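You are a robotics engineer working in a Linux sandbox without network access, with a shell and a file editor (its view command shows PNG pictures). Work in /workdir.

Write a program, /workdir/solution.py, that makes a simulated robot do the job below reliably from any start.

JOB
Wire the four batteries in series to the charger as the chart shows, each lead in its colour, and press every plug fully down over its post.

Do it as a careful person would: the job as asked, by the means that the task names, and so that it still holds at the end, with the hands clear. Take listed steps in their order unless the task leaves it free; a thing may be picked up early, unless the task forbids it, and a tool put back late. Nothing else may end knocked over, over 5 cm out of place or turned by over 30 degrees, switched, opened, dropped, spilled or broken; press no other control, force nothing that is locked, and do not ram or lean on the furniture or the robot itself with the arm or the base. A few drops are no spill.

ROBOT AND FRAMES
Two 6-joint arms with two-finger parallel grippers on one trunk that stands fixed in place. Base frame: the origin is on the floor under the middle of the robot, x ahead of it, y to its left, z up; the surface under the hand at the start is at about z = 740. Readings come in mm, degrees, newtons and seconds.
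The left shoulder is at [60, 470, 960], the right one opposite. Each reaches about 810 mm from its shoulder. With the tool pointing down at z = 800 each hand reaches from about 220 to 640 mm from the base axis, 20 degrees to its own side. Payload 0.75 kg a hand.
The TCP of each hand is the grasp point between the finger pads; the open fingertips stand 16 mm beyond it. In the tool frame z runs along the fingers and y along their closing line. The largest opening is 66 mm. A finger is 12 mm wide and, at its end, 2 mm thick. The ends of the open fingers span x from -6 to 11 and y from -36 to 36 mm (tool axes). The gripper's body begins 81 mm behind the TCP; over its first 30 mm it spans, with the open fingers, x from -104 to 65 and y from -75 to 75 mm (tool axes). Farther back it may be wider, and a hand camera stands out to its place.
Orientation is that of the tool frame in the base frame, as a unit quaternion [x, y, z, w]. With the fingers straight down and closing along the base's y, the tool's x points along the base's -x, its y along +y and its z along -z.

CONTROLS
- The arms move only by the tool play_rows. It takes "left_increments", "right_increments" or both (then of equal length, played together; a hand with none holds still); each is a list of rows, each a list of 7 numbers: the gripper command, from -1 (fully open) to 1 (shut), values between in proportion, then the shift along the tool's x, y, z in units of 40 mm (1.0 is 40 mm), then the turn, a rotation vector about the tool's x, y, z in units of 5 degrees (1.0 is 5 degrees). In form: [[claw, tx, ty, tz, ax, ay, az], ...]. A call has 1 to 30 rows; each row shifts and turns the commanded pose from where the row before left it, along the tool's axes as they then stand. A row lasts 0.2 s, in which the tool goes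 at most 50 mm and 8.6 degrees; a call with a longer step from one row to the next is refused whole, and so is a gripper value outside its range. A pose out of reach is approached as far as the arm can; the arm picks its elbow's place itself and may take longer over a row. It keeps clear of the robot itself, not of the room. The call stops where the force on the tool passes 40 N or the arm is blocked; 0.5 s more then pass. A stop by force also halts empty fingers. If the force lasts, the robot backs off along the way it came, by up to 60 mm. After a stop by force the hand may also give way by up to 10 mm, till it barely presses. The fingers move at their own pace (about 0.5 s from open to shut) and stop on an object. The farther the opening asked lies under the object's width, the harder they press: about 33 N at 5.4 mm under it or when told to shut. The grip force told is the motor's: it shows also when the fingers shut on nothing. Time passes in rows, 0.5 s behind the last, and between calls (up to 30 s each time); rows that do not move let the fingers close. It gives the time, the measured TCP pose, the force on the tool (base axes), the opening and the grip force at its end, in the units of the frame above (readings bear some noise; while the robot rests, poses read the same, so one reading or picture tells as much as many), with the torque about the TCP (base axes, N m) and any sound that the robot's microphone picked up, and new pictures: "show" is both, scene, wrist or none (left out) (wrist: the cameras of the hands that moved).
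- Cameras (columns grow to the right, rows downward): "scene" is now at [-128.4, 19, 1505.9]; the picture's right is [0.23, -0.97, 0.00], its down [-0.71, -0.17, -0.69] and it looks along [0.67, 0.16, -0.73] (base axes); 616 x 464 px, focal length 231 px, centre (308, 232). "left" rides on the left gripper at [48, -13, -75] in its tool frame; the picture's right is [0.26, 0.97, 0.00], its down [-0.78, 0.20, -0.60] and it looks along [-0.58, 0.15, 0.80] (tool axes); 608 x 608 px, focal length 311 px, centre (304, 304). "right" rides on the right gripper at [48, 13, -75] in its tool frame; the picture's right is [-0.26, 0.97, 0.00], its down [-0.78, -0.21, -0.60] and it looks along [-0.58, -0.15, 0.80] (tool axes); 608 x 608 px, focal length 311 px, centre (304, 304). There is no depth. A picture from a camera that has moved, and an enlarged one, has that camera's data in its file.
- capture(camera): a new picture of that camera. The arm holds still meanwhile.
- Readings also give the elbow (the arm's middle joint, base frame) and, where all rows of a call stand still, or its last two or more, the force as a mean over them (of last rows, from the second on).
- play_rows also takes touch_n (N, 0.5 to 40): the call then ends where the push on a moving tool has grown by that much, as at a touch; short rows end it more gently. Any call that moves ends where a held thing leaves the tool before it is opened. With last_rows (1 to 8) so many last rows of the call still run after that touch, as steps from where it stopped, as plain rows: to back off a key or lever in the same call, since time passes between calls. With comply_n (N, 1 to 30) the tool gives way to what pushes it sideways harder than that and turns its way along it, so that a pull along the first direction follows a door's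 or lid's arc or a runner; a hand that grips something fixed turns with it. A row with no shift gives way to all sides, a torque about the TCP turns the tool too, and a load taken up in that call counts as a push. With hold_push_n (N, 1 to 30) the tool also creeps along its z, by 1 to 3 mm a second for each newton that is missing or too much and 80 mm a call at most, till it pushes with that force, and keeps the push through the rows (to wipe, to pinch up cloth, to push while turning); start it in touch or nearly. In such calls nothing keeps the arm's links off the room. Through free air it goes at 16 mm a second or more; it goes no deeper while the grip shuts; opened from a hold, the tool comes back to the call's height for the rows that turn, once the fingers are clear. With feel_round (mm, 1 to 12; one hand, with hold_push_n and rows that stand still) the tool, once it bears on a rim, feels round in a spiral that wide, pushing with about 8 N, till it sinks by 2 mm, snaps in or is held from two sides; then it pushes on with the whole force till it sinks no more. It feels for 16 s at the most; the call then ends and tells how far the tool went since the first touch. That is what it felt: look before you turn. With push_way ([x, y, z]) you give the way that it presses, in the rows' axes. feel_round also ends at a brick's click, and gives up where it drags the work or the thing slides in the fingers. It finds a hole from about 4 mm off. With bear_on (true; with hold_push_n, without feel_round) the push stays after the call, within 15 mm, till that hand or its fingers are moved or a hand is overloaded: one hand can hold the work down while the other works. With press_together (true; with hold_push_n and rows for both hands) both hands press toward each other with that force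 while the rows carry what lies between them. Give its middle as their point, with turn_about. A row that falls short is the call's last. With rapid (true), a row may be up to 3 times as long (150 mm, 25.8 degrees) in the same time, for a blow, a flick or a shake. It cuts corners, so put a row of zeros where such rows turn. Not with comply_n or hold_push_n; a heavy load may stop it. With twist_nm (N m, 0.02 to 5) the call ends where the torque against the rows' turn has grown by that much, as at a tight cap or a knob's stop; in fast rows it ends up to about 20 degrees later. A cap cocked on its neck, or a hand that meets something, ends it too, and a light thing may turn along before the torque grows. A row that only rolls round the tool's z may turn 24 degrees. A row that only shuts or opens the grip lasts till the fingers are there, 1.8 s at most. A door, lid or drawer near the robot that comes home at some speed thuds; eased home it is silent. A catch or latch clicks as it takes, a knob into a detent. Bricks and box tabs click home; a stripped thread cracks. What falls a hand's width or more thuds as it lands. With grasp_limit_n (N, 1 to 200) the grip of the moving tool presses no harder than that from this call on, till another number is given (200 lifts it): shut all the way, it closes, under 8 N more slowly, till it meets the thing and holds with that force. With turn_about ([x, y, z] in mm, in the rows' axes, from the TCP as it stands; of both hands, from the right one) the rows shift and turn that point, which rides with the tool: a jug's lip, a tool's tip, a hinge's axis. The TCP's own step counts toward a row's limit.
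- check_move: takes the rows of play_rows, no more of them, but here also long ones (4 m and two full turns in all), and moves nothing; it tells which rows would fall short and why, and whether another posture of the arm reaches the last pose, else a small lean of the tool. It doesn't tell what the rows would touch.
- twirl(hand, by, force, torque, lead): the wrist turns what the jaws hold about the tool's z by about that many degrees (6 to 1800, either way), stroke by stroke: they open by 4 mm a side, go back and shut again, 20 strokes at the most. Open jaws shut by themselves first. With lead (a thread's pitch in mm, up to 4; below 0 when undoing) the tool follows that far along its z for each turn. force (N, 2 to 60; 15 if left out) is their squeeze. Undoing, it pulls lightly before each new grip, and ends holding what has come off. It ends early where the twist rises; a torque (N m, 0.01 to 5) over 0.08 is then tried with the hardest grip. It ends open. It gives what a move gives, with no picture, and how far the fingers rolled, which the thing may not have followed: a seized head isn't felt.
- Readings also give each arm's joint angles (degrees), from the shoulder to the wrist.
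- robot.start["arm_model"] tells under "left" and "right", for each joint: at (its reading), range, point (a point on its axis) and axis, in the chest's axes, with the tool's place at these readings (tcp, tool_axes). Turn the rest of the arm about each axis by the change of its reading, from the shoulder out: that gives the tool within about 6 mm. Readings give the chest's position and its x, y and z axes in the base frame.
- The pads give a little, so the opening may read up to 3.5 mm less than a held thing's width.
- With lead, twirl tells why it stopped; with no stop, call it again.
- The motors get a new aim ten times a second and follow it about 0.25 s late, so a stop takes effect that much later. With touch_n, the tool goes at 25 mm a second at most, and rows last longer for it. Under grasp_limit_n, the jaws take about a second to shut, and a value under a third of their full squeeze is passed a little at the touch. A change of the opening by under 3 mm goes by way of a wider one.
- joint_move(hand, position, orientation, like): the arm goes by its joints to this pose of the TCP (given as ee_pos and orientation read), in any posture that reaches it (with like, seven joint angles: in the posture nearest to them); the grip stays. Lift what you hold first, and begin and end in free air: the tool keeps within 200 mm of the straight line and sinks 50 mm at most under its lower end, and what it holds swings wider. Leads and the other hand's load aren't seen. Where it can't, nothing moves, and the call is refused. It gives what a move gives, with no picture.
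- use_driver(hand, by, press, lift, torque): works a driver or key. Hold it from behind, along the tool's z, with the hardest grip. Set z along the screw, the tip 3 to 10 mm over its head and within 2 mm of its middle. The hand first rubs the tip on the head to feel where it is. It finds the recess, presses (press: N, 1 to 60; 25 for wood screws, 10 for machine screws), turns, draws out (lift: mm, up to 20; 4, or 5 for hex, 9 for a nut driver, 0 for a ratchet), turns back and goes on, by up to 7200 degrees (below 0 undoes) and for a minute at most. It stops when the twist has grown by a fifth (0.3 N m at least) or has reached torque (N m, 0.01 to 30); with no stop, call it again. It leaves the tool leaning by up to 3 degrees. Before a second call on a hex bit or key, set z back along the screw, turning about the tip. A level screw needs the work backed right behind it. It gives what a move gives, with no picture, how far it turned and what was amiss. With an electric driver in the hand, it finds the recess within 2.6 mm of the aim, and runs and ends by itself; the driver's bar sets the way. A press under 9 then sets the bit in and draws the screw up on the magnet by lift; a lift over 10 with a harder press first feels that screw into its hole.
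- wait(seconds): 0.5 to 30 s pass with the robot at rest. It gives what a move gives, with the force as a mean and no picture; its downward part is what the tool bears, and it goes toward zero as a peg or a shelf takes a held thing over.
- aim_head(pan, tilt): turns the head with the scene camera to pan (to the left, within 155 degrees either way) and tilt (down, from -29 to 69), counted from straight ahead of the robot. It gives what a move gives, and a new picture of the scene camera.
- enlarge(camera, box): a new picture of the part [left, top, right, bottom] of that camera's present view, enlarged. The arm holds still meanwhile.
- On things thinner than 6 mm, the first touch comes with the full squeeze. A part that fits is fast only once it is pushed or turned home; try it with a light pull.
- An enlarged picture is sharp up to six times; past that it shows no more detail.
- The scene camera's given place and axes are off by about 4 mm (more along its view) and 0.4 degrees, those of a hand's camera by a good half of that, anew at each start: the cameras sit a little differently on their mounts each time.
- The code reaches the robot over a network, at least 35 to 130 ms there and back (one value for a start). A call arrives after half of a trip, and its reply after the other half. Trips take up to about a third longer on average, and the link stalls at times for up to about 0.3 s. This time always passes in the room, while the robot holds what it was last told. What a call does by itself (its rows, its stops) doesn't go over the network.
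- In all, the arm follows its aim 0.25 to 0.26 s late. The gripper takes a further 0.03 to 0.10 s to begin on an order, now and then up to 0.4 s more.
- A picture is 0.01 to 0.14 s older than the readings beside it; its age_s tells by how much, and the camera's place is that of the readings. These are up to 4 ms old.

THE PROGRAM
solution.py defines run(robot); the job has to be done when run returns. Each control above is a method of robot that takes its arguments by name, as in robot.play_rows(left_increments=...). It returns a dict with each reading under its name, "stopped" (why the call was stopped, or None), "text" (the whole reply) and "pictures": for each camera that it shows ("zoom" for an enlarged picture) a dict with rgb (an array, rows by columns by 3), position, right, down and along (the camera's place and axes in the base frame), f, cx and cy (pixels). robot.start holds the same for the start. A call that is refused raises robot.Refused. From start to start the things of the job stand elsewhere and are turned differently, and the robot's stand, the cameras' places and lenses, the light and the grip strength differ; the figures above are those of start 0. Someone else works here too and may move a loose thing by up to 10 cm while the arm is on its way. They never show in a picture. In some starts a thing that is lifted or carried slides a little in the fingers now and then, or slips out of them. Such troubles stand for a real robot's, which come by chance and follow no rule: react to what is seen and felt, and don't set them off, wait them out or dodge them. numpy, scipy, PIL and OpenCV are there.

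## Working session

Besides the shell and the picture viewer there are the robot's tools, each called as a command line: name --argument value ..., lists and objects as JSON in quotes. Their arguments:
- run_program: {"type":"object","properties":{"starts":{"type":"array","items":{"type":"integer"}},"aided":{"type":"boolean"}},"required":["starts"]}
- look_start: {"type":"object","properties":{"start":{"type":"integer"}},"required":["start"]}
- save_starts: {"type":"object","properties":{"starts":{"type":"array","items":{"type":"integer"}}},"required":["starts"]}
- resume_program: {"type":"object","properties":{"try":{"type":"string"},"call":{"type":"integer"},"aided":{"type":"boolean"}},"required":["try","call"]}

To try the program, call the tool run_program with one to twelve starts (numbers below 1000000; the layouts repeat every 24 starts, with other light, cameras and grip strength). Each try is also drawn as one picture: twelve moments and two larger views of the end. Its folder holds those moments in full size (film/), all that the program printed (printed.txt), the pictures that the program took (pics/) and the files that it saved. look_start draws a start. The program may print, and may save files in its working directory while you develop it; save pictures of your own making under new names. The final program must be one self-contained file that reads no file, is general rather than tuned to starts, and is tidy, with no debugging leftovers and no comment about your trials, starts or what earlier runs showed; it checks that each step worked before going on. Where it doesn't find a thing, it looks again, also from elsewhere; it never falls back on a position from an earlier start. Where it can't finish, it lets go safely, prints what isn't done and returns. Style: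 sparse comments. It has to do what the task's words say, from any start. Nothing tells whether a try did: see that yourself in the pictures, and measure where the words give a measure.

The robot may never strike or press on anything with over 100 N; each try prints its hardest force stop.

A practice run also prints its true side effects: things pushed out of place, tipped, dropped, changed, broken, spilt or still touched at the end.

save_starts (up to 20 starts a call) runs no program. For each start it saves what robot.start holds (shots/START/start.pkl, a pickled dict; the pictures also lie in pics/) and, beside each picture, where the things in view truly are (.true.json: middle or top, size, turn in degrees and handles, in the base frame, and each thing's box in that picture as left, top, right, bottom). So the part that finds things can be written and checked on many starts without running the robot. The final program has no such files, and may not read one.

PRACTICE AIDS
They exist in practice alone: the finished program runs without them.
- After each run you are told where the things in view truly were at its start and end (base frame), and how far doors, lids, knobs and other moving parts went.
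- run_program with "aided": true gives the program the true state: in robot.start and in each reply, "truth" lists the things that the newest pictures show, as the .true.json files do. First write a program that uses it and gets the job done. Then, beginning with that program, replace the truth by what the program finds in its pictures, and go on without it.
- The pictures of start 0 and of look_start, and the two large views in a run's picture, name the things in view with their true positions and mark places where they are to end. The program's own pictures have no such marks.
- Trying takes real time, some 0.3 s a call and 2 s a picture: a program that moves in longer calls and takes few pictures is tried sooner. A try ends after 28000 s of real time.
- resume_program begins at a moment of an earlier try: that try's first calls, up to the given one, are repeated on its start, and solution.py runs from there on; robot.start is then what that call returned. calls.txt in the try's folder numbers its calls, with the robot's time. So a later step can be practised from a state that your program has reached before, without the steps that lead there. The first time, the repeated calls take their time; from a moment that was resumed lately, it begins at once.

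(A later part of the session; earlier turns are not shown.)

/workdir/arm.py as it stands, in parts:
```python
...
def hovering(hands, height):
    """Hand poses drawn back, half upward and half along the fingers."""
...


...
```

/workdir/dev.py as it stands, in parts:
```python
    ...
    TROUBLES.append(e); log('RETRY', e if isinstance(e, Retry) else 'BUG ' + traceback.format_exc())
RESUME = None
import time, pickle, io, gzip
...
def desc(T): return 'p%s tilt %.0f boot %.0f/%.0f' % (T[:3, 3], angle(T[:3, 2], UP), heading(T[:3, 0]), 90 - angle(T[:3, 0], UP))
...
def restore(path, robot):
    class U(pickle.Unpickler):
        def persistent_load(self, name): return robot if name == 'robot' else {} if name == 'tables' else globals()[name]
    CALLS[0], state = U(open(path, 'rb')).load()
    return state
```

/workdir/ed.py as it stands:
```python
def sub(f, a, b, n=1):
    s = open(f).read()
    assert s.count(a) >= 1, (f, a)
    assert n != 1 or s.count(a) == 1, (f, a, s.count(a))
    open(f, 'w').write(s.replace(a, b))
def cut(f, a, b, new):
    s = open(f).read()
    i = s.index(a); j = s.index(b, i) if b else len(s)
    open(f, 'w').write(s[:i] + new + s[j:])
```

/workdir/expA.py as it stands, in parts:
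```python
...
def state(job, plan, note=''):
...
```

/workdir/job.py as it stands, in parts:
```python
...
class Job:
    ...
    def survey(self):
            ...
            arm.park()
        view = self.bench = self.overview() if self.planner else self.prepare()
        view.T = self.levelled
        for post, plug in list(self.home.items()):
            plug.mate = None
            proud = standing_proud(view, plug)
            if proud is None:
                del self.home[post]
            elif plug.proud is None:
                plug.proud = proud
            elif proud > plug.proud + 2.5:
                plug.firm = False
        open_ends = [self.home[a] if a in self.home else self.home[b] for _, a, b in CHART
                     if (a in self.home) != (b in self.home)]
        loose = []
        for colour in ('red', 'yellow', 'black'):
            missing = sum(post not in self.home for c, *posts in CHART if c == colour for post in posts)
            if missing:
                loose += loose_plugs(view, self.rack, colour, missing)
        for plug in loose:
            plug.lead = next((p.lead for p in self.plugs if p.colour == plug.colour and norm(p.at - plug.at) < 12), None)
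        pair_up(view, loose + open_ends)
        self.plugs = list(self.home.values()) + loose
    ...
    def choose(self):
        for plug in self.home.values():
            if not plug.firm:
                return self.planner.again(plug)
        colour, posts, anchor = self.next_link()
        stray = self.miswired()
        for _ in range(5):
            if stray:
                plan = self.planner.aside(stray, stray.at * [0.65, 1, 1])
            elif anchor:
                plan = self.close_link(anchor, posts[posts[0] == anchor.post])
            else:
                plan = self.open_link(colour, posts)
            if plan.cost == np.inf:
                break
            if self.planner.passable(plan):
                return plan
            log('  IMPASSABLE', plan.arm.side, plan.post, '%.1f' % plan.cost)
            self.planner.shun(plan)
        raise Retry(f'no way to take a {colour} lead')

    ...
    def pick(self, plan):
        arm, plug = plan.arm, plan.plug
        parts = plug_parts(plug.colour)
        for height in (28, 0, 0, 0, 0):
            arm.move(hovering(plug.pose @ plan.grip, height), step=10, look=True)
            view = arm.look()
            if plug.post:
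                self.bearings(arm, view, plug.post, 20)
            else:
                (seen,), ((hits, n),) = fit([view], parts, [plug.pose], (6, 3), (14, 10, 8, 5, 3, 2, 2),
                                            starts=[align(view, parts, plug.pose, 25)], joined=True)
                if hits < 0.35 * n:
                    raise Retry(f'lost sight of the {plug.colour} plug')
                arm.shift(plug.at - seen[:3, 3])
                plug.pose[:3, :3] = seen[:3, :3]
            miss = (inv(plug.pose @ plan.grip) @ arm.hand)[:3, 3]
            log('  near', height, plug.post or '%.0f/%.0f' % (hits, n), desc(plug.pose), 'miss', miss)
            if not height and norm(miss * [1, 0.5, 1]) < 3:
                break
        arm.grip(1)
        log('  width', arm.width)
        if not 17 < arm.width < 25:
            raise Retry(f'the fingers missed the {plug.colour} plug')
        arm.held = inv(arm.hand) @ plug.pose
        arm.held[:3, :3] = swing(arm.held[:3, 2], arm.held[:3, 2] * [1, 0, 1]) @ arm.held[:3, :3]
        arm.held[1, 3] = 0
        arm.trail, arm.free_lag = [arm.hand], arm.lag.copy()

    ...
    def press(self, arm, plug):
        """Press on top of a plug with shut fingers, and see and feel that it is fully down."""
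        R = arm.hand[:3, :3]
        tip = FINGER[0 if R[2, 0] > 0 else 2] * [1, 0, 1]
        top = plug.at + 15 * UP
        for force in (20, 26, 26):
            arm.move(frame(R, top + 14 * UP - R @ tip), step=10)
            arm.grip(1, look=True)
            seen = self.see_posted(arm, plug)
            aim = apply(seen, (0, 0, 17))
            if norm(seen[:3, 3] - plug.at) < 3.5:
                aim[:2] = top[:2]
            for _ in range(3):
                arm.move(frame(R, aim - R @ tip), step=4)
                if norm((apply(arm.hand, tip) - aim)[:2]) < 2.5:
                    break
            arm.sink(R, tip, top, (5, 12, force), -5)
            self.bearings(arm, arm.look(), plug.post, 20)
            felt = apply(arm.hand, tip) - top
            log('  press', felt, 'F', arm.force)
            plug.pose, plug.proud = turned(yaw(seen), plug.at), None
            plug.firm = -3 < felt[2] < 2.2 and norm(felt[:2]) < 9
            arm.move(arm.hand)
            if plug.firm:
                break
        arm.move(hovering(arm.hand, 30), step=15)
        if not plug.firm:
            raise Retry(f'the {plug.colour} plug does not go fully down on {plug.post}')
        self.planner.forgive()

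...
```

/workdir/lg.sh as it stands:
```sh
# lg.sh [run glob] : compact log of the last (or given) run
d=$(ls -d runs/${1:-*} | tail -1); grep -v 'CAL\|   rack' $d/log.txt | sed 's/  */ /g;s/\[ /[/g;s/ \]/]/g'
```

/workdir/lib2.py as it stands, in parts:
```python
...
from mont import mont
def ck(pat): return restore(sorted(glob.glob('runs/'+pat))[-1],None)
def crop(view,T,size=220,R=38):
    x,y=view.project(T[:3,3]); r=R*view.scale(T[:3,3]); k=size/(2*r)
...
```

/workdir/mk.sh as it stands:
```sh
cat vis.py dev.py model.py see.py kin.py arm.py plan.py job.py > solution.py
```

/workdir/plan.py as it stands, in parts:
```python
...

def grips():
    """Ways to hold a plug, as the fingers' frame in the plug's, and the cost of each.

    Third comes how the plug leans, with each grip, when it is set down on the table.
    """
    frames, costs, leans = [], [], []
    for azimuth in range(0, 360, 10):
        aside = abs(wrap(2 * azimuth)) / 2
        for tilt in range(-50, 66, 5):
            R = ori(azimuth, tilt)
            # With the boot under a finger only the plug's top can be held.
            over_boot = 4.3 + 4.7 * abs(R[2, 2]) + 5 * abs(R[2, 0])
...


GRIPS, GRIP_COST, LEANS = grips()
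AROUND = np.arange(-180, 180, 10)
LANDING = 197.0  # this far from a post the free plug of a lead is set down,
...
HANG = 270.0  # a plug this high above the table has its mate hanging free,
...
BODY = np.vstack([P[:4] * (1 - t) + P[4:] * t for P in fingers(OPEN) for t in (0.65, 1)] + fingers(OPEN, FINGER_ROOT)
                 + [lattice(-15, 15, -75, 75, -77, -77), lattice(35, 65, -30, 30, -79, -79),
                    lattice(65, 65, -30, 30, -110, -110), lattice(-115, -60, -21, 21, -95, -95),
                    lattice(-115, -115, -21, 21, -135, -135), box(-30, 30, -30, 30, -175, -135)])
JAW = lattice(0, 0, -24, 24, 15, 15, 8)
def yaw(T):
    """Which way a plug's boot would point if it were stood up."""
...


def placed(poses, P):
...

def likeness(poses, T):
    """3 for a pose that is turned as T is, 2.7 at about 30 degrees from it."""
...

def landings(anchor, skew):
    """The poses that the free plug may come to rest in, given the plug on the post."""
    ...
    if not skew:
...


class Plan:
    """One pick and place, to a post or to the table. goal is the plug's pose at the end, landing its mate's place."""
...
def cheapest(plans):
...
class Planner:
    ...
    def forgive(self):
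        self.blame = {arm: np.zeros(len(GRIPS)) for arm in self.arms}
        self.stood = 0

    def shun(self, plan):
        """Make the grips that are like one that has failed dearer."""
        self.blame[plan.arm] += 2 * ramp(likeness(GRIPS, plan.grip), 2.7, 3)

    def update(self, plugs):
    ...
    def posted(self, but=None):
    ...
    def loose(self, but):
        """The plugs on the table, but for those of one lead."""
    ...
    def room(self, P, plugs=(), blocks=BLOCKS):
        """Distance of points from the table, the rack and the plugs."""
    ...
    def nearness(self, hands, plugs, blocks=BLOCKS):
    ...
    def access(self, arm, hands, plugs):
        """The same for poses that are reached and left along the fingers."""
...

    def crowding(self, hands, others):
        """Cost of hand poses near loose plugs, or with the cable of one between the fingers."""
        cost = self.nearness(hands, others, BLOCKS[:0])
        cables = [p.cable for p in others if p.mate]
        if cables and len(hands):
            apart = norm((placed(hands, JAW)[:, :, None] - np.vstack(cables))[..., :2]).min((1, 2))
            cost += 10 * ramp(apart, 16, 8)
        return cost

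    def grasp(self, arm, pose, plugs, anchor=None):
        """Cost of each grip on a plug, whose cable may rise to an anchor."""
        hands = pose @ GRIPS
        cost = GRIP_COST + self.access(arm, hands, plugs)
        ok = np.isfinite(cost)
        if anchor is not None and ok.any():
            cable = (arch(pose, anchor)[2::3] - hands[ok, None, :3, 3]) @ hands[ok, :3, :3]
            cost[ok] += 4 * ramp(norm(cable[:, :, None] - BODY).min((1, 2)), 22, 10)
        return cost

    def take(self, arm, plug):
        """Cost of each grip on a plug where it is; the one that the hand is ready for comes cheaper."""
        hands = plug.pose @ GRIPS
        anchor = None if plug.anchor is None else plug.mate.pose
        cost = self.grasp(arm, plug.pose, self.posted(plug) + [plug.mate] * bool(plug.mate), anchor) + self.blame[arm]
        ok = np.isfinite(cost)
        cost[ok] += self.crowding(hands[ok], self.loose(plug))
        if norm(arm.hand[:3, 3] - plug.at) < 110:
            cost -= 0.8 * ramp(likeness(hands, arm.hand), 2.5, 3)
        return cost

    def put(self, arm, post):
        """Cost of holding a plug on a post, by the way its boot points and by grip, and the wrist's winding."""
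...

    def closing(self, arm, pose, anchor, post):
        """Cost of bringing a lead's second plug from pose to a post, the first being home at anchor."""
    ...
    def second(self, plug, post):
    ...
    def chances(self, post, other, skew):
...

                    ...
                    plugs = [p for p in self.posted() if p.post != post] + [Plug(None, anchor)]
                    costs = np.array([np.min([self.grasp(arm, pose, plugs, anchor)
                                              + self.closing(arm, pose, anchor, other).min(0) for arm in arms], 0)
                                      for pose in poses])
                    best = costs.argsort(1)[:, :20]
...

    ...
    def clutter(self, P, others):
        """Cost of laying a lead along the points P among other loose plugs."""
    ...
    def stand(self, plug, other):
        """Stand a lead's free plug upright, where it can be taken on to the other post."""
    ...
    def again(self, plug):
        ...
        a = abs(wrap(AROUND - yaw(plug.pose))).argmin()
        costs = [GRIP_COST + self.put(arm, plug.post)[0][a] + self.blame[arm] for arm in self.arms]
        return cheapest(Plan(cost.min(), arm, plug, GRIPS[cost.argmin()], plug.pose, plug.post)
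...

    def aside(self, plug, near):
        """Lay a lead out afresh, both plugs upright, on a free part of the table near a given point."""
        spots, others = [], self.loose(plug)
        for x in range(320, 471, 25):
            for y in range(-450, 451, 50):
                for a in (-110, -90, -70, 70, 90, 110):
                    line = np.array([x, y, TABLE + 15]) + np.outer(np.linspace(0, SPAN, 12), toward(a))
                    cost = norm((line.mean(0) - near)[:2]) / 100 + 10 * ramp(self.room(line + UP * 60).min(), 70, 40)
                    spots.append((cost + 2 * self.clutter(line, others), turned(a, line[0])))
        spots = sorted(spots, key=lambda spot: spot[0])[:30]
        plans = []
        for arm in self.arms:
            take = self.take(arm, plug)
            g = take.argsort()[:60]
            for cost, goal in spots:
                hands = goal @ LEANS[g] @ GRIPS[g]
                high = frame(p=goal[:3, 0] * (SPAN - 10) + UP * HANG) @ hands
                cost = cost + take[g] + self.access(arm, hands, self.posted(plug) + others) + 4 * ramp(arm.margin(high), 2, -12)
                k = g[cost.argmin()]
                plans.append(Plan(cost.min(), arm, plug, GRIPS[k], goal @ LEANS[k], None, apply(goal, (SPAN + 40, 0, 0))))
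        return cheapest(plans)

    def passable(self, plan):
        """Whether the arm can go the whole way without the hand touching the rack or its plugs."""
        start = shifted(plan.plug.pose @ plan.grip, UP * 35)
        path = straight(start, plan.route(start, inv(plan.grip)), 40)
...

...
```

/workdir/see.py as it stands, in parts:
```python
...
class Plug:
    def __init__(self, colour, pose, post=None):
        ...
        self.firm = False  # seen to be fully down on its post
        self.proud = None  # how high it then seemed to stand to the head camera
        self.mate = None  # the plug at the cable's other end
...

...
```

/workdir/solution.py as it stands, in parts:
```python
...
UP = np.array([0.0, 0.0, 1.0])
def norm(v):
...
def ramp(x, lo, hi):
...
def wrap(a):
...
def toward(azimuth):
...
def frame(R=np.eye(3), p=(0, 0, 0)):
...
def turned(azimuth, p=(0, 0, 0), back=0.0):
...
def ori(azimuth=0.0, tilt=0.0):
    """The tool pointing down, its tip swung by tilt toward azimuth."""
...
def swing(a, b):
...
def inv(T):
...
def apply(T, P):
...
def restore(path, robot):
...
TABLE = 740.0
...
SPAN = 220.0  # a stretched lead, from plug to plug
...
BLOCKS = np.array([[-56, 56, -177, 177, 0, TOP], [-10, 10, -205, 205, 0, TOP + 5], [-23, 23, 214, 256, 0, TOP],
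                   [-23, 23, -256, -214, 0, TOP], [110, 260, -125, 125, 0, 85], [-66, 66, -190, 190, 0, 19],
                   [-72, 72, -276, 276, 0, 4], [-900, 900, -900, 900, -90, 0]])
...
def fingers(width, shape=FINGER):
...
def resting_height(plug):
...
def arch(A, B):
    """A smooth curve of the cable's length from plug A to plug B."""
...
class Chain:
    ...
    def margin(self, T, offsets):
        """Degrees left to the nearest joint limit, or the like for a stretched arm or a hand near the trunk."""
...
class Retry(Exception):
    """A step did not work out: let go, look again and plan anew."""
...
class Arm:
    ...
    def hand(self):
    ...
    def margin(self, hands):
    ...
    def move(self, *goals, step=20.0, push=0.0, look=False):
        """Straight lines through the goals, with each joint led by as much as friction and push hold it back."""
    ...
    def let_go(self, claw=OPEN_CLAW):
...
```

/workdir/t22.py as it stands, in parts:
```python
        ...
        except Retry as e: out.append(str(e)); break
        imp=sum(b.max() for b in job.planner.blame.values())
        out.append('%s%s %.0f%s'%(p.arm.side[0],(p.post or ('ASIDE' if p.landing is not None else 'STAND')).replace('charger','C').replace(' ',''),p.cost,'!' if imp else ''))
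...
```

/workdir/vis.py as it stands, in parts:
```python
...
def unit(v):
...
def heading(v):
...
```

View /workdir/viz/b.png

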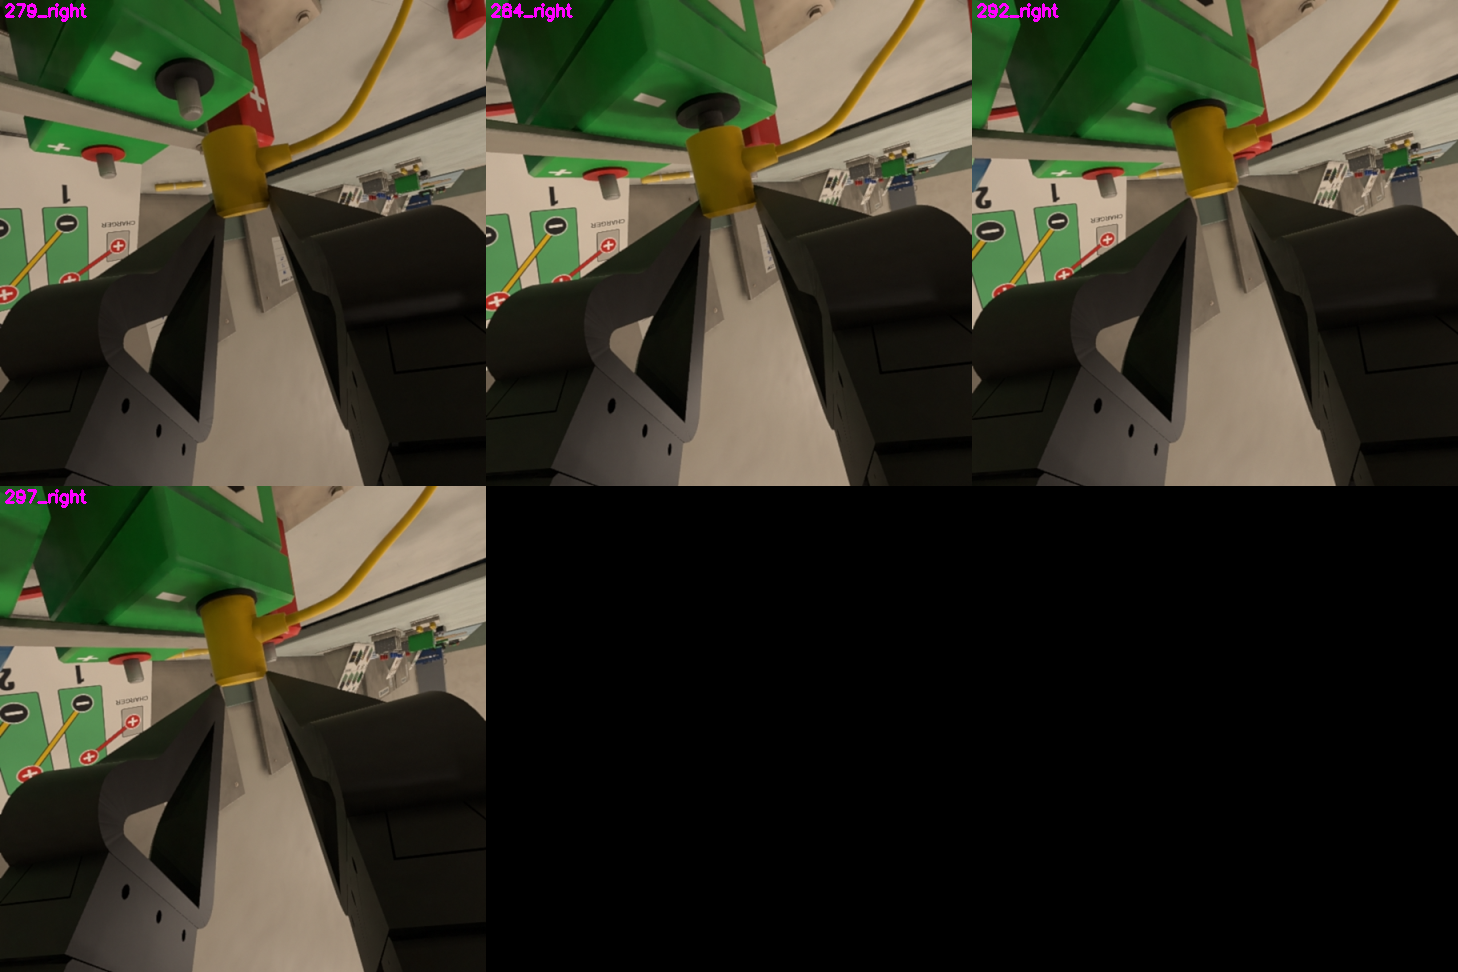

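```bash
cd /workdir && for f in plan job see arm; do cp $f.py ${f}_v4.py; done; cp solution.py ok_036.py; grep -h 'stand ' runs/03*/log.txt | head -20; grep -h PLAN runs/03[3-6]*/log.txt | grep -E -- '-> \[' | cut -c1-170
python3 - <<'E'
from ed import *
cut('plan.py', 'def grips():', 'AROUND =', '''def side_grip(azimuth, tilt):
    """The fingers' frame in that of a plug which they hold by its sides, and the cost of that grip."""
    R, aside = ori(azimuth, tilt), abs(wrap(2 * azimuth)) / 2
    if aside <= 30:
        height, depth, cost = 3, 7 + 3.5 * ramp(abs(tilt), 25, 40), (aside / 40) ** 2
    else:  # the boot is under a finger, so only the plug's top can be held
        height, depth, cost = 4.3 + 4.7 * abs(R[2, 2]) + 5 * abs(R[2, 0]), 11, 3
    return frame(R, UP * height - depth * R[:, 2]), cost + min(((tilt - 30) / 22) ** 2, 2 + abs(tilt - 30) / 30)


def fine_grips():
    """The grips with which a plug can go onto a post, their costs, and how it leans with each when stood on the table."""
    found = []
    for azimuth, tilt in product(range(0, 360, 10), range(-50, 66, 5)):
        grip, cost = side_grip(azimuth, tilt)
        lean = np.clip(tilt - np.clip(tilt, -22, 35), -22, 22)
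        R = Rot.from_rotvec(lean * grip[:3, 1], degrees=True).as_matrix()
        found.append((grip, cost, frame(R, UP * (1 + abs(lean) / 7))))
    return map(np.array, zip(*found))


def rough_grips():
    """Grips that only serve to move a plug: those from the sides and below, and those by its two ends."""
    sides = [side_grip(azimuth, tilt)[0] for azimuth, tilt in product(range(0, 360, 15), range(-180, 180, 15))
             if abs(tilt) > 55 and (abs(tilt) <= 105 or abs(wrap(2 * azimuth)) <= 60)]
    ends = [frame(ori(azimuth, 90)) @ turned(roll, (0, 0, -9)) for azimuth in range(0, 360, 10) for roll in (-90, 90)]
    return np.array(sides + ends)


GRIPS, GRIP_COST, LEANS = fine_grips()
ROUGH = rough_grips()
''')
sub('plan.py', '''        self.blame = {arm: np.zeros(len(GRIPS)) for arm in self.arms}
        self.stood = 0

    def shun(self, plan):
        """Make the grips that are like one that has failed dearer."""
        self.blame[plan.arm] += 2 * ramp(likeness(GRIPS, plan.grip), 2.7, 3)
''', '''        self.failed, self.stood = [], 0

    def blame(self, arm, grips):
        """What the grips cost for being like one that has failed."""
        return sum(2 * ramp(likeness(grips, plan.grip), 2.7, 3) for plan in self.failed if plan.arm is arm)
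''')
cut('plan.py', '    def crowding(', '    def put(', '''    def crowding(self, hands, others):
        """Cost of hand poses near loose plugs, or with the cable of one between the fingers."""
        cost = self.nearness(hands, others, BLOCKS[:0])
        if len(hands):
            jaws = placed(hands, JAW)
            cost += 10 * ramp(from_cables(jaws, others).min(1), 16, 8) * ramp(jaws[..., 2].min(1) - TABLE, 22, 14)
        return cost

    def grasp(self, arm, hands, plugs, cable=None):
        """Cost of taking hold at these hand poses, where a cable may arch overhead."""
        cost = self.access(arm, hands, plugs)
        ok = np.isfinite(cost)
        if cable is not None and ok.any():
            P = (cable[2::3] - hands[ok, None, :3, 3]) @ hands[ok, :3, :3]
            cost[ok] += 4 * ramp(norm(P[:, :, None] - BODY).min((1, 2)), 22, 10)
        return cost

    def take(self, arm, plug, grips=GRIPS, costs=GRIP_COST):
        """Cost of each grip on a plug where it is; the one that the hand is ready for comes cheaper."""
        hands, mate, others = plug.pose @ grips, plug.mate, self.loose(plug)
        cable = None if plug.anchor is None else arch(plug.pose, mate.pose)
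        cost = costs + self.grasp(arm, hands, self.posted(plug) + [mate] * bool(mate), cable) + self.blame(arm, grips)
        ok = np.isfinite(cost)
        cost[ok] += self.crowding(hands[ok], others)
        if mate and not mate.post:  # as it tips over, the trailing plug can hook a cable at its foot
            cost += 7 * ramp(from_cables(mate.at, others), 26, 18)
        if norm(arm.hand[:3, 3] - plug.at) < 110:
            cost -= 0.8 * ramp(likeness(hands, arm.hand), 2.5, 3)
        return cost

''')
sub('plan.py', '''                    costs = np.array([np.min([self.grasp(arm, pose, plugs, anchor)
                                              + self.closing(arm, pose, anchor, other).min(0) for arm in arms], 0)
                                      for pose in poses])''', '''                    costs = GRIP_COST + [np.min([self.grasp(arm, pose @ GRIPS, plugs, arch(pose, anchor))
                                                 + self.closing(arm, pose, anchor, other).min(0) for arm in arms], 0)
                                         for pose in poses]''')
sub('plan.py', '''            cables = [p.cable for p in others if p.mate]
            if cables:
                cost += 2.5 * ramp(norm((P[:, None] - np.vstack(cables))[..., :2]).min(), 28, 10)
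''', '''            cost += 2.5 * ramp(from_cables(P, others).min(), 28, 10)
''')
sub('plan.py', '''def landings(anchor''', '''def from_cables(P, plugs):
    """How far, seen from above, each point is from the cables of the plugs."""
    cables = np.vstack([p.cable for p in plugs if p.mate] + [np.full(3, 1e4)])
    return norm((P[..., None, :] - cables)[..., :2]).min(-1)


def landings(anchor''')
sub('plan.py', '[0][a] + self.blame[arm] for', '[0][a] + self.blame(arm, GRIPS) for')
cut('plan.py', '    def aside(', '    def passable(', '''    def aside(self, plug, near):
        """Lay a lead out afresh on a free part of the table near a given point, best with its plugs upright."""
        spots, others = [], self.loose(plug)
        for x, y, a in product(range(345, 446, 25), range(-450, 451, 50), (-110, -90, -70, 70, 90, 110)):
            line = np.array([x, y, TABLE + 15]) + np.outer(np.linspace(0, SPAN, 12), toward(a))
            cost = norm((line.mean(0) - near)[:2]) / 100 + 10 * ramp(self.room(line + UP * 60, (), BLOCKS[:5]).min(), 80, 40)
            spots.append((cost + 2 * self.clutter(line, others), turned(a, line[0])))
        spots = sorted(spots, key=lambda spot: spot[0])[:30]
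        grips, costs = np.vstack([GRIPS, ROUGH]), np.append(GRIP_COST, np.full(len(ROUGH), 7))
        plans = []
        for arm in self.arms:
            take = self.take(arm, plug, grips, costs)
            g = take.argsort()[:60]
            for (cost, spot), (rest, unrest) in product(spots, RESTS) if take.min() < np.inf else ():
                goal = spot @ rest
                goal[2, 3] = resting_height(goal) + 1
                hands = goal @ grips[g]
                high = frame(p=spot[:3, 0] * (SPAN - 10) + UP * HANG) @ hands
                cost += unrest + 6 * (goal[0, 2] > 0.7)  # a plug whose top faces the rack is hard to take again
                if cost + take.min() < cheapest(plans).cost:
                    cost = cost + take[g] + self.access(arm, hands, self.posted(plug) + others) + 4 * ramp(arm.margin(high), 2, -12)
                    plans.append(Plan(cost.min(), arm, plug, grips[g[cost.argmin()]], goal, None, apply(spot, (SPAN + 40, 0, 0))))
        return cheapest(plans)

''')
sub('plan.py', 'AROUND =', '''# How a plug may be turned when it is let go on the table, upright or on its side, and the cost of that.
RESTS = [(turned(0, back=rise) @ frame(Rot.from_euler('X', roll, degrees=True).as_matrix()),
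          4 * (abs(roll) > 45) + abs(rise) / 20 + abs(roll - round(roll / 90) * 90) / 20)
         for roll in (0, -20, 20, -90, 90, -70, 70, -115, 115) for rise in (0, -20, 20, 45) if rise < 45 or abs(roll) > 45]
AROUND =''')
sub('job.py', 'self.planner.shun(plan)', 'self.planner.failed.append(plan)', 2)
sub('job.py', '''        if not 17 < arm.width < 25:
            raise Retry(f'the fingers missed the {plug.colour} plug')
        arm.held = inv(arm.hand) @ plug.pose
        arm.held[:3, :3] = swing(arm.held[:3, 2], arm.held[:3, 2] * [1, 0, 1]) @ arm.held[:3, :3]
''', '''        by_ends = abs(plan.grip[2, 1]) > 0.5
        if abs(arm.width - (29 if by_ends else 21)) > 4:
            raise Retry(f'the fingers missed the {plug.colour} plug')
        arm.held = inv(arm.hand) @ plug.pose
        axis = arm.held[:3, 2]
        arm.held[:3, :3] = swing(axis, axis * ([0, 1, 0] if by_ends else [1, 0, 1])) @ arm.held[:3, :3]
''')
sub('job.py', '''            arm.move(frame(R, top + 14 * UP - R @ tip), step=10)
            arm.grip(1, look=True)
''', '''            for height in (14, 22, 30, 38):
                arm.move(frame(R, top + height * UP - R @ tip), step=10)
                if apply(arm.hand, tip)[2] > top[2] + 8:
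                    break
            arm.grip(1, look=True)
            if arm.width > 6:
                arm.let_go()
                continue
''')
sub('t22.py', "imp=sum(b.max() for b in job.planner.blame.values())", "imp=len(job.planner.failed)")
sub('lib2.py', "def ck(pat): return restore(sorted(glob.glob('runs/'+pat))[-1],None)", "def ck(pat):\n    s=restore(sorted(glob.glob('runs/'+pat))[-1],None); s[0].planner.__dict__.setdefault('failed',[]); return s")
E
python3 t28.py '036_start89/ck_0308_plan*' '036_start89/ck_0239_plan*' '036_start56/ck_0006_plan*' '036_start56/ck_0232_plan*'; cat log.txt
```

```text
  50   second 13.3 stand 14.9
 168   second 12.3 stand 21.3
 320   second inf stand inf
 322   second inf stand inf
 364   second inf stand inf
 366   second inf stand inf
 439   second 12.4 stand 12.5
 442   second 11.1 stand 13.5
 105   second 11.5 stand 16.0
 106   second inf stand 14.6
 118   second inf stand 16.8
 130   second 11.8 stand 16.3
 131   second inf stand 18.7
 142   second 13.4 stand 17.0
 143   second inf stand inf
 177   second inf stand inf
 211   second inf stand inf
  42   second inf stand inf
  74   second inf stand inf
 106   second inf stand inf
 106 PLAN right yellow p[ 424.4 -187.7  751. ] tilt 90 boot 36/-15 -> [ 402.2 -196.3  758.6] boot 50  cost 14.6 grip az 110 tilt -40 [  17.   62.   74.   53.   70. -140.]
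 118 PLAN right yellow p[ 424.4 -187.5  751. ] tilt 90 boot 36/-16 -> [ 402.2 -196.3  758.6] boot 50  cost 16.8 grip az 110 tilt -40 [  17.   62.   74.   53.   71. -139.]
 131 PLAN right yellow p[ 424.3 -187.6  751. ] tilt 90 boot 36/-15 -> [ 402.2 -196.3  758.6] boot 50  cost 18.7 grip az 110 tilt -40 [  17.   62.   74.   53.   71. -139.]
 460 PLAN right yellow p[464.  -44.5 751. ] tilt 90 boot -87/89 -> [345.  100.  759.1] boot -90 lay -90 cost 6.2 grip az 180 tilt 65 [  55.   64.   57.  -32.   47. -108.]
   6 PLAN right yellow p[ 446.3 -113.2  755.6] tilt 3 boot -99/1 -> [ 445. -250.  756.] boot -70 lay -70 cost 2.6 grip az 160 tilt 20 [ 41.  49.  85.  10.  25. -31.]Traceback (most recent call last):
  File "/workdir/t28.py", line 8, in <module>
    t=time.time(); p=job.choose()
                     ~~~~~~~~~~^^
  File "<string>", line 1617, in choose
  File "<string>", line 1586, in open_link
  File "<string>", line 1320, in first
  File "<string>", line 1235, in take
TypeError: 'dict' object is not callable
```

```bash
cd /workdir && python3 - <<'E'
from ed import *
sub('dev.py', "    return state\n", "    d = state[0].planner.__dict__; d.pop('blame', None); d.setdefault('failed', [])\n    return state\n")
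E
python3 t28.py '036_start89/ck_0308_plan*' '036_start89/ck_0239_plan*' '036_start56/ck_0006_plan*' '036_start56/ck_0232_plan*'; cat log.txt; grep -l 'second 11.5 stand 16.0' runs/*/log.txt
```

```text
036_start89/ck_0308_plan* 20s left red [455.   6. 751.] None -> [395.  50. 752.] boot 90 lay 90 cost 11.1 az -130 tilt 0
036_start89/ck_0239_plan* 6s left yellow [355. 257. 755.] None -> 1 - boot -170 lay -125 cost 9.0 az 120 tilt 30
036_start56/ck_0006_plan* 3s right yellow [ 402. -328.  756.] None -> [ 445. -250.  756.] boot -70 lay -70 cost 4.5 az 40 tilt 30
036_start56/ck_0232_plan* 7s right yellow [ 434. -252.  751.] None -> 1 - boot 160 lay -155 cost 16.9 az -100 tilt 55
 308    route room 13 n 52
 239    route room 77 n 48
   6    route room 48 n 55
 232    route room 52 n 56
runs/035_start62/log.txt
```

```bash
cd /workdir && sh lg.sh 035_start62 | awk '$1>=100 && $1<=146' | grep -v 'proud' | cut -c1-220;  sh lg.sh 035_start65 | awk '$1>=460' | grep -v 'proud' | cut -c1-220 | head -30
```

```text
 100 posted 3 - [0. -0. -2.2] lean [-1.3 -0.9] 84/101 core 1.00
 105 survey r[356 341]0.80/2~0.5 r[436 137]0.78/2~0.5 y[325 -53]0.80/1~0.9 y[325 33]0.80/1~0.9 y[386 -264]0.77/2~0.9 y[390 243]0.75/2~0.9 y[424 -188]0.56/90~1.0
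 105 FREE 3 - D 152 az -126 p[424.4 -187.7 751.] tilt 90 boot 41/-1 top rel 76 share 0.56 link 0.98
 105 second 11.5 stand 16.0
 105 route room 11 n 31
 105 PLAN right yellow p[424.4 -187.7 751.] tilt 90 boot 41/-1 -> 4 + boot 170 cost 11.5 grip az -80 tilt 50 [19. 58. 78. 47. 62. 38.]
 106 inspect 0.66 p[424.8 -186. 749.7] tilt 90 boot 36/-15 off [0.4 1.7 -1.3]
 106 second inf stand 14.6
 106 route room 5 n 16
 106 PLAN right yellow p[424.4 -187.7 751.] tilt 90 boot 36/-15 -> [402.2 -196.3 758.6] boot 50 cost 14.6 grip az 110 tilt -40 [17. 62. 74. 53. 70. -140.]
 108 inspect 0.69 p[424.6 -186.1 749.9] tilt 90 boot 36/-16 off [0.2 1.6 -1.1]
 109 RETRY the right arm stopped: stopped in row 6 (right hand): the force on the tool passed its limit at 40 N (the readings are from after the stop); the commanded pose is now the measured one
 117 survey r[356 341]0.80/2~0.6 r[436 137]0.78/2~0.6 y[325 -53]0.80/1~0.9 y[325 33]0.80/1~0.9 y[386 -264]0.79/3~0.9 y[390 243]0.77/2~0.9 y[424 -187]0.66/90~1.0
 117 FREE 3 - D 151 az -126 p[424.4 -187.5 751.] tilt 90 boot 32/-12 top rel 68 share 0.66 link 0.98
 117 route room 10 n 33
 117 PLAN right yellow p[424.4 -187.5 751.] tilt 90 boot 32/-12 -> 4 + boot 170 cost 7.5 grip az -80 tilt 45 [18. 61. 74. 48. 68. 51.]
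 118 inspect 0.68 p[425.2 -186.3 750.5] tilt 90 boot 36/-16 off [0.7 1.2 -0.5]
 118 second inf stand 16.8
 118 route room 4 n 16
 118 PLAN right yellow p[424.4 -187.5 751.] tilt 90 boot 36/-16 -> [402.2 -196.3 758.6] boot 50 cost 16.8 grip az 110 tilt -40 [17. 62. 74. 53. 71. -139.]
 120 inspect 0.69 p[424.6 -185.6 749.9] tilt 90 boot 36/-16 off [0.1 1.9 -1.1]
 121 TRAILS [14.9 -7.4 23.4] [-15.3 -12.8 32.1]
 121 near 28 68/83 p[424.4 -187.5 751.] tilt 90 boot 36/-11 miss [-19.6 -14.5 -49.8]
 122 RETRY the right arm stopped: stopped in row 6 (right hand): the force on the tool passed its limit at 46 N (the readings are from after the stop); the commanded pose is now the measured one
 130 survey r[356 341]0.79/2~0.6 r[436 137]0.79/2~0.6 y[325 -53]0.80/1~0.9 y[325 33]0.80/1~0.9 y[386 -264]0.78/2~0.9 y[390 243]0.76/2~0.9 y[424 -188]0.56/90~1.0
 130 FREE 3 - D 152 az -126 p[424.3 -187.6 751.] tilt 90 boot 40/0 top rel 76 share 0.56 link 0.98
 130 second 11.8 stand 16.3
 130 route room 12 n 31
 130 PLAN right yellow p[424.3 -187.6 751.] tilt 90 boot 40/0 -> 4 + boot 170 cost 11.8 grip az -80 tilt 50 [19. 57. 79. 48. 62. 36.]
 131 inspect 0.67 p[425. -186.5 750.9] tilt 90 boot 36/-15 off [0.7 1.2 -0.1]
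 131 second inf stand 18.7
 131 route room 4 n 16
 131 PLAN right yellow p[424.3 -187.6 751.] tilt 90 boot 36/-15 -> [402.2 -196.3 758.6] boot 50 cost 18.7 grip az 110 tilt -40 [17. 62. 74. 53. 71. -139.]
 133 inspect 0.69 p[424.6 -185.9 750.] tilt 90 boot 36/-16 off [0.3 1.8 -1.]
 134 RETRY the right arm stopped: stopped in row 6 (right hand): the force on the tool passed its limit at 42 N (the readings are from after the stop); the commanded pose is now the measured one
 142 survey r[356 341]0.80/2~0.6 r[436 137]0.78/2~0.6 y[325 -53]0.80/1~0.9 y[386 -264]0.80/3~0.9 y[325 33]0.80/1~0.9 y[390 243]0.77/2~0.9 y[424 -188]0.55/90~1.0
 142 FREE 3 - D 152 az -126 p[424.3 -187.7 751.] tilt 90 boot 41/1 top rel 76 share 0.55 link 0.98
 142 second 13.4 stand 17.0
 142 route room 13 n 33
 142 PLAN right yellow p[424.3 -187.7 751.] tilt 90 boot 41/1 -> 4 + boot -180 cost 13.4 grip az -80 tilt 60 [23. 53. 83. 42. 52. 42.]
 143 inspect 0.69 p[424.9 -186.3 749.5] tilt 90 boot 36/-16 off [0.6 1.4 -1.5]
 143 second inf stand inf
 143 route room 48 n 33
 143 PLAN right yellow p[512.8 -64.6 850.] tilt 0 boot -89/0 -> 3 - boot -70 lay -115 cost 12.2 grip az 170 tilt 35 [34. 54. 58. 35. 47. -65.]
 145 near 28 3 - p[512.8 -64.6 850.] tilt 0 boot -89/0 miss [-3.9 1.6 -23.7]
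 146 near 0 3 - p[512.8 -64.6 850.] tilt 0 boot -89/0 miss [4.1 2. 1.9]
 460 survey r[420 -15]0.75/90~0.6 r[454 95]0.60/90~0.6 y[382 -60]0.68/90~0.6 y[464 -45]0.68/90~0.6
 460 route room 18 n 63
 460 margin -6.344599497555947 [47. 34. 61. 6. 61. 177.] 8/63
 460 IMPASSABLE right 1 - 20.2
 460 route room 18 n 63
 460 margin -6.344599497555947 [47. 34. 61. 6. 61. 177.] 8/63
 460 IMPASSABLE right 1 - 22.2
 460 route room 33 n 53
 460 PLAN right yellow p[464. -44.5 751.] tilt 90 boot -87/89 -> [345. 100. 759.1] boot -90 lay -90 cost 6.2 grip az 180 tilt 65 [55. 64. 57. -32. 47. -108.]
 462 inspect 0.64 p[463.4 -46.3 748.4] tilt 90 boot -92/88 off [-0.6 -1.8 -2.6]
 463 near 28 66/91 p[464. -44.5 751.] tilt 92 boot -132/88 miss [1.5 -2.4 -27.]
 464 near 0 75/108 p[464. -44.5 751.] tilt 92 boot -151/87 miss [1.1 -4.3 -3.]
 465 near 0 80/114 p[464. -44.5 751.] tilt 92 boot -150/88 miss [-2. 1.4 2.8]
 466 near 0 78/111 p[464. -44.5 751.] tilt 92 boot -157/87 miss [-0.8 1.7 0.4]
 467 width 20.8
 468 held [3.8 -0.1 11.1] [-51.8 0.2 -24.6] 47/72
 469 RETRY the right arm stopped: stopped in row 26 (right hand): the force on the tool passed its limit at 40 N (the readings are from after the stop); the commanded pose is now the measured one
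 477 survey r[420 -15]0.74/90~0.6 r[454 95]0.61/90~0.6 y[357 -57]0.66/90?
 477 PLAN left yellow p[507.2 38.6 850.] tilt 0 boot -105/0 -> 2 - boot -105 cost 0.1 grip az 10 tilt 35 [-35. 62. 43. -33. 61. 72.]
 480 posted 2 - [0. -0.3 1.6] lean [-0.7 -0.2] 88/106 core 1.00
 482 sink 5 [-0.3 -1.7 1.6] [13.7 -9.7 3.8]
 483 sink 12 [-0.2 -1. -0.4] [-2.3 0. 14.6]
 484 sink 20 [-0. -1. -0.7] [0.2 -1.9 21.6]
 485 press [-0.3 -1.2 -0.5] F [0.6 -2.2 22.2]
 487 posted 2 - [-0. -0.2 -1.1] lean [-2.1 1.3] 80/97 core 1.00
 492 survey r[419 -15]0.73/90~0.6 r[454 95]0.61/90~0.6 y[357 -57]0.65/90?
 492 route room 51 n 56
 492 PLAN right yellow p[357. -56.5 751.] tilt 90 boot -8/18 -> 1 - boot 170 lay -145 cost 13.8 grip az -110 tilt 55 [46. 48. 96. 67. 23. 80.]
 494 inspect 0.72 p[356.6 -58.5 750.1] tilt 90 boot -9/29 off [-0.4 -2. -0.9]
 494 route room 52 n 69
```

```bash
cd /workdir && cat > t30.py <<'E'
exec(open('lib2.py').read())
job=ck('035_start62/ck_0117_plan*')[0]
pl=job.planner
p=[p for p in job.plugs if p.anchor is not None][0]
print(desc(p.pose))
p.pose=p.pose.copy()
z=toward(heading(p.pose[:3,2])); x=turned(36,back=-11)[:3,0]; z=unit(z-x*(x@z)); p.pose[:3,:3]=np.column_stack([x,np.cross(z,x),z])
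g=side_grip(110,-40)[0]
H=p.pose@g@frame(p=(-19.6,-14.5,-49.8))
for T in (H,hovering(p.pose@g,28),hovering(p.pose@g,48),p.pose@g):
    P=placed(T[None],BODY)[0]; d=pl.room(P,pl.posted()); print(d.min(),BODY[d.argmin()],apply(inv(job.rack),P[d.argmin()]))
print(pl.access(job.arms[1],(p.pose@g)[None],pl.posted()))
for q in job.plugs: q.__dict__.setdefault('link',0); q.lead=None
print(pl.second(p,'4 +').cost, pl.stand(p,'4 +').cost)
E
python3 t30.py
```

```text
p[ 424.4 -187.5  751. ] tilt 90 boot 32/-12
-0.008655069895473488 [ 15. -75. -77.] [  -2.6 -220.2  114.5]
0.2007598876953125 [ 15. -75. -77.] [ -17.8 -213.8   91.4]
-1.5580086298882327 [ 15. -75. -77.] [ -13.7 -221.4  109.4]
10.864522933959961 [ 15. -75. -77.] [ -23.6 -203.2   66.1]
[inf]
10.488597545442754 14.182522798941967
```

```bash
cd /workdir && python3 - <<'E'
from ed import *
sub('job.py', '''            elif plug.proud is None:
                plug.proud = proud
            elif proud > plug.proud + 2.5:
                plug.firm = False
''', '''            elif plug.proud is None:
                others = [p.proud for p in self.home.values() if p.proud is not None]
                plug.firm &= plug.presses > 1 or proud < np.median(others or [proud]) + 1.1
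                plug.proud = proud
            elif proud > plug.proud + 1.2:
                plug.firm = False
''')
sub('job.py', "            plug.pose, plug.proud = turned(yaw(seen), plug.at), None\n", "            plug.pose, plug.proud, plug.presses = turned(yaw(seen), plug.at), None, plug.presses + 1\n")
sub('see.py', "        self.proud = None  # how", "        self.presses = 0\n        self.proud = None  # how")
sub('dev.py', "d.setdefault('failed', [])\n", "d.setdefault('failed', [])\n    for p in state[0].plugs + list(state[0].home.values()): p.__dict__.setdefault('presses', 1)\n")
sub('dev.py', "RESUME = None", "RESUME = '/workdir/runs/036_start89/ck_0304_step.pkl'")
E
grep -h proud runs/036_*/log.txt | awk '{k=$3 $4; print FILENAME, k, $5}' | head -0; for d in runs/036_* runs/035_start62 runs/034*; do grep proud $d/log.txt | awk '{k=$3 $4; if(!(k in f)){f[k]=$5; lo[k]=$5; hi[k]=$5} if($5<lo[k])lo[k]=$5; if($5>hi[k])hi[k]=$5} END{for(k in f) printf "%s %s(+%.1f) ", k, f[k], hi[k]-f[k]; print ""}'; done; sh mk.sh
```

```text
1+ -1.7(+0.0) 2+ -1.0(+0.0) 1- -0.2(+0.0) 3+ -1.0(+0.0) 2- -1.6(+0.2) 4+ -1.6(+0.1) 3- -1.5(+0.0) 4- -1.4(+0.1) charger+ -1.4(+0.0) charger- -1.6(+0.0) 
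1+ -1.4(+0.0) 2+ -0.9(+0.0) 1- -1.2(+0.2) 3+ -0.9(+0.0) 2- -1.1(+0.1) 4+ -1.3(+0.0) 3- -1.1(+0.1) 4- -1.2(+0.1) charger+ -1.2(+0.0) charger- -1.3(+0.0) 
1+ -1.4(+0.0) 2+ -1.1(+0.0) 1- -1.2(+0.1) 3+ -1.0(+0.0) 2- -1.2(+0.0) 4+ -1.4(+0.0) 3- -1.2(+0.0) 4- -1.0(+0.0) charger+ -1.2(+0.0) charger- -1.3(+0.0) 
2+ -1.0(+0.0) 1- -1.0(+0.0) 3+ -0.9(+0.0) 2- -1.1(+0.3) 4+ -1.5(+0.0) 3- -0.9(+0.0) 4- -0.9(+0.1) charger- -1.2(+0.0) 
1+ -0.9(+0.0) 2+ -0.9(+0.0) 1- -1.4(+0.3) 3+ -1.1(+0.0) 2- -1.4(+0.3) 4+ -1.5(+0.0) 3- -1.3(+0.1) 4- -1.1(+0.1) charger+ -1.5(+0.0) charger- -1.4(+0.8) 
1+ -1.4(+0.0) 2+ -1.0(+0.0) 1- -1.2(+0.0) 3+ -1.0(+0.0) 2- -1.2(+0.1) 4+ -1.5(+0.0) 3- -1.2(+0.1) 4- -1.3(+0.1) charger+ -1.2(+0.0) charger- -1.0(+0.0) 
```

resume_program --try "036_start89" --call 304

```text
start 89: the program crashed; ended at 608 s after 0 calls; force stops 7, the hardest at 48 N; side effects: none; picture: runs/037_start89/film.png
truly, at the start (base frame, mm): red lead middle [362.0, 203.0, 746.0]; red plug middle [335.0, 305.0, 755.0], turned -78.0 degrees; red plug middle [380.0, 99.0, 755.0], turned 102.0 degrees; yellow lead middle [336.0, 151.0, 746.0]; yellow plug middle [355.0, 255.0, 755.0], turned -98.0 degrees; yellow plug middle [326.0, 46.0, 755.0], turned 82.0 degrees; yellow lead middle [433.0, -16.0, 746.0]; yellow plug middle [433.0, 89.0, 755.0], turned -92.0 degrees; yellow plug middle [425.0, -121.0, 755.0], turned 88.0 degrees; yellow lead middle [358.0, -154.0, 746.0]; yellow plug middle [334.0, -51.0, 755.0], turned -74.0 degrees; yellow plug middle [392.0, -254.0, 755.0], turned 106.0 degrees; black lead middle [454.0, -343.0, 746.0]; black plug middle [445.0, -238.0, 755.0], turned -88.0 degrees; black plug middle [453.0, -449.0, 755.0], turned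 92.0 degrees
truly, at the end (base frame, mm): red lead middle [435.0, 38.0, 761.0]; red plug middle [407.0, -28.0, 753.0], turned 43.0 degrees; red plug middle [365.0, 62.0, 751.0], turned -18.0 degrees; yellow lead middle [435.0, 75.0, 818.0]; yellow plug middle [429.0, 15.0, 761.0], turned 166.0 degrees; yellow plug middle [509.0, 132.0, 850.0], turned -169.0 degrees; yellow lead middle [433.0, -16.0, 745.0]; yellow plug middle [432.0, 89.0, 756.0], turned -93.0 degrees; yellow plug middle [425.0, -122.0, 755.0], turned 87.0 degrees; yellow lead middle [360.0, -152.0, 746.0]; yellow plug middle [337.0, -49.0, 755.0], turned -74.0 degrees; yellow plug middle [392.0, -253.0, 755.0], turned 105.0 degrees; black lead middle [505.0, -217.0, 787.0]; black plug middle [466.0, -294.0, 751.0], turned 59.0 degrees; black plug middle [514.0, -157.0, 850.0], turned -72.0 degrees; wiring chart middle [884.0, -23.0, 873.0], turned -88.0 degrees
Traceback (most recent call last):
  File "solution.py", line 1812, in run
    job = Job(robot)
  File "solution.py", line 1416, in __init__
    self.arms = [Arm(robot, 'left'), Arm(robot, 'right')]
                 ~~~^^^^^^^^^^^^^^^
  File "solution.py", line 762, in __init__
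    self.camera = inv(self.reading) @ View(self.reply['pictures'][side]).T
                                           ~~~~~~~~~~~~~~~~~~~~~~^^^^^^
KeyError: 'left'
```

```bash
cd /workdir && python3 - <<'E'
from ed import *
sub('dev.py', "RESUME = '/workdir/runs/036_start89/ck_0304_step.pkl'", "RESUME = None")
sub('job.py', """    job = Job(robot)
    if RESUME: job = restore(RESUME, robot)[0]  #dev
""", """    job = Job(robot)
""")
E
sh mk.sh; timeout 500 python3 t22.py 17,5
```

```text
17 56s r4- 5 | rC- 5 | r3- 5 | r4+ 6 | r2- 8 | rSTAND 10 | r3+ 5 | l1- 9 | l2+ 5 | lC+ 5 | l1+ 10
5 56s r4- 5 | rC- 4 | r3- 5 | r4+ 6 | l2- 11 | rSTAND 10 | r3+ 5 | l1- 6 | l2+ 2 | lC+ 5 | lSTAND 14 | l1+ 2
```

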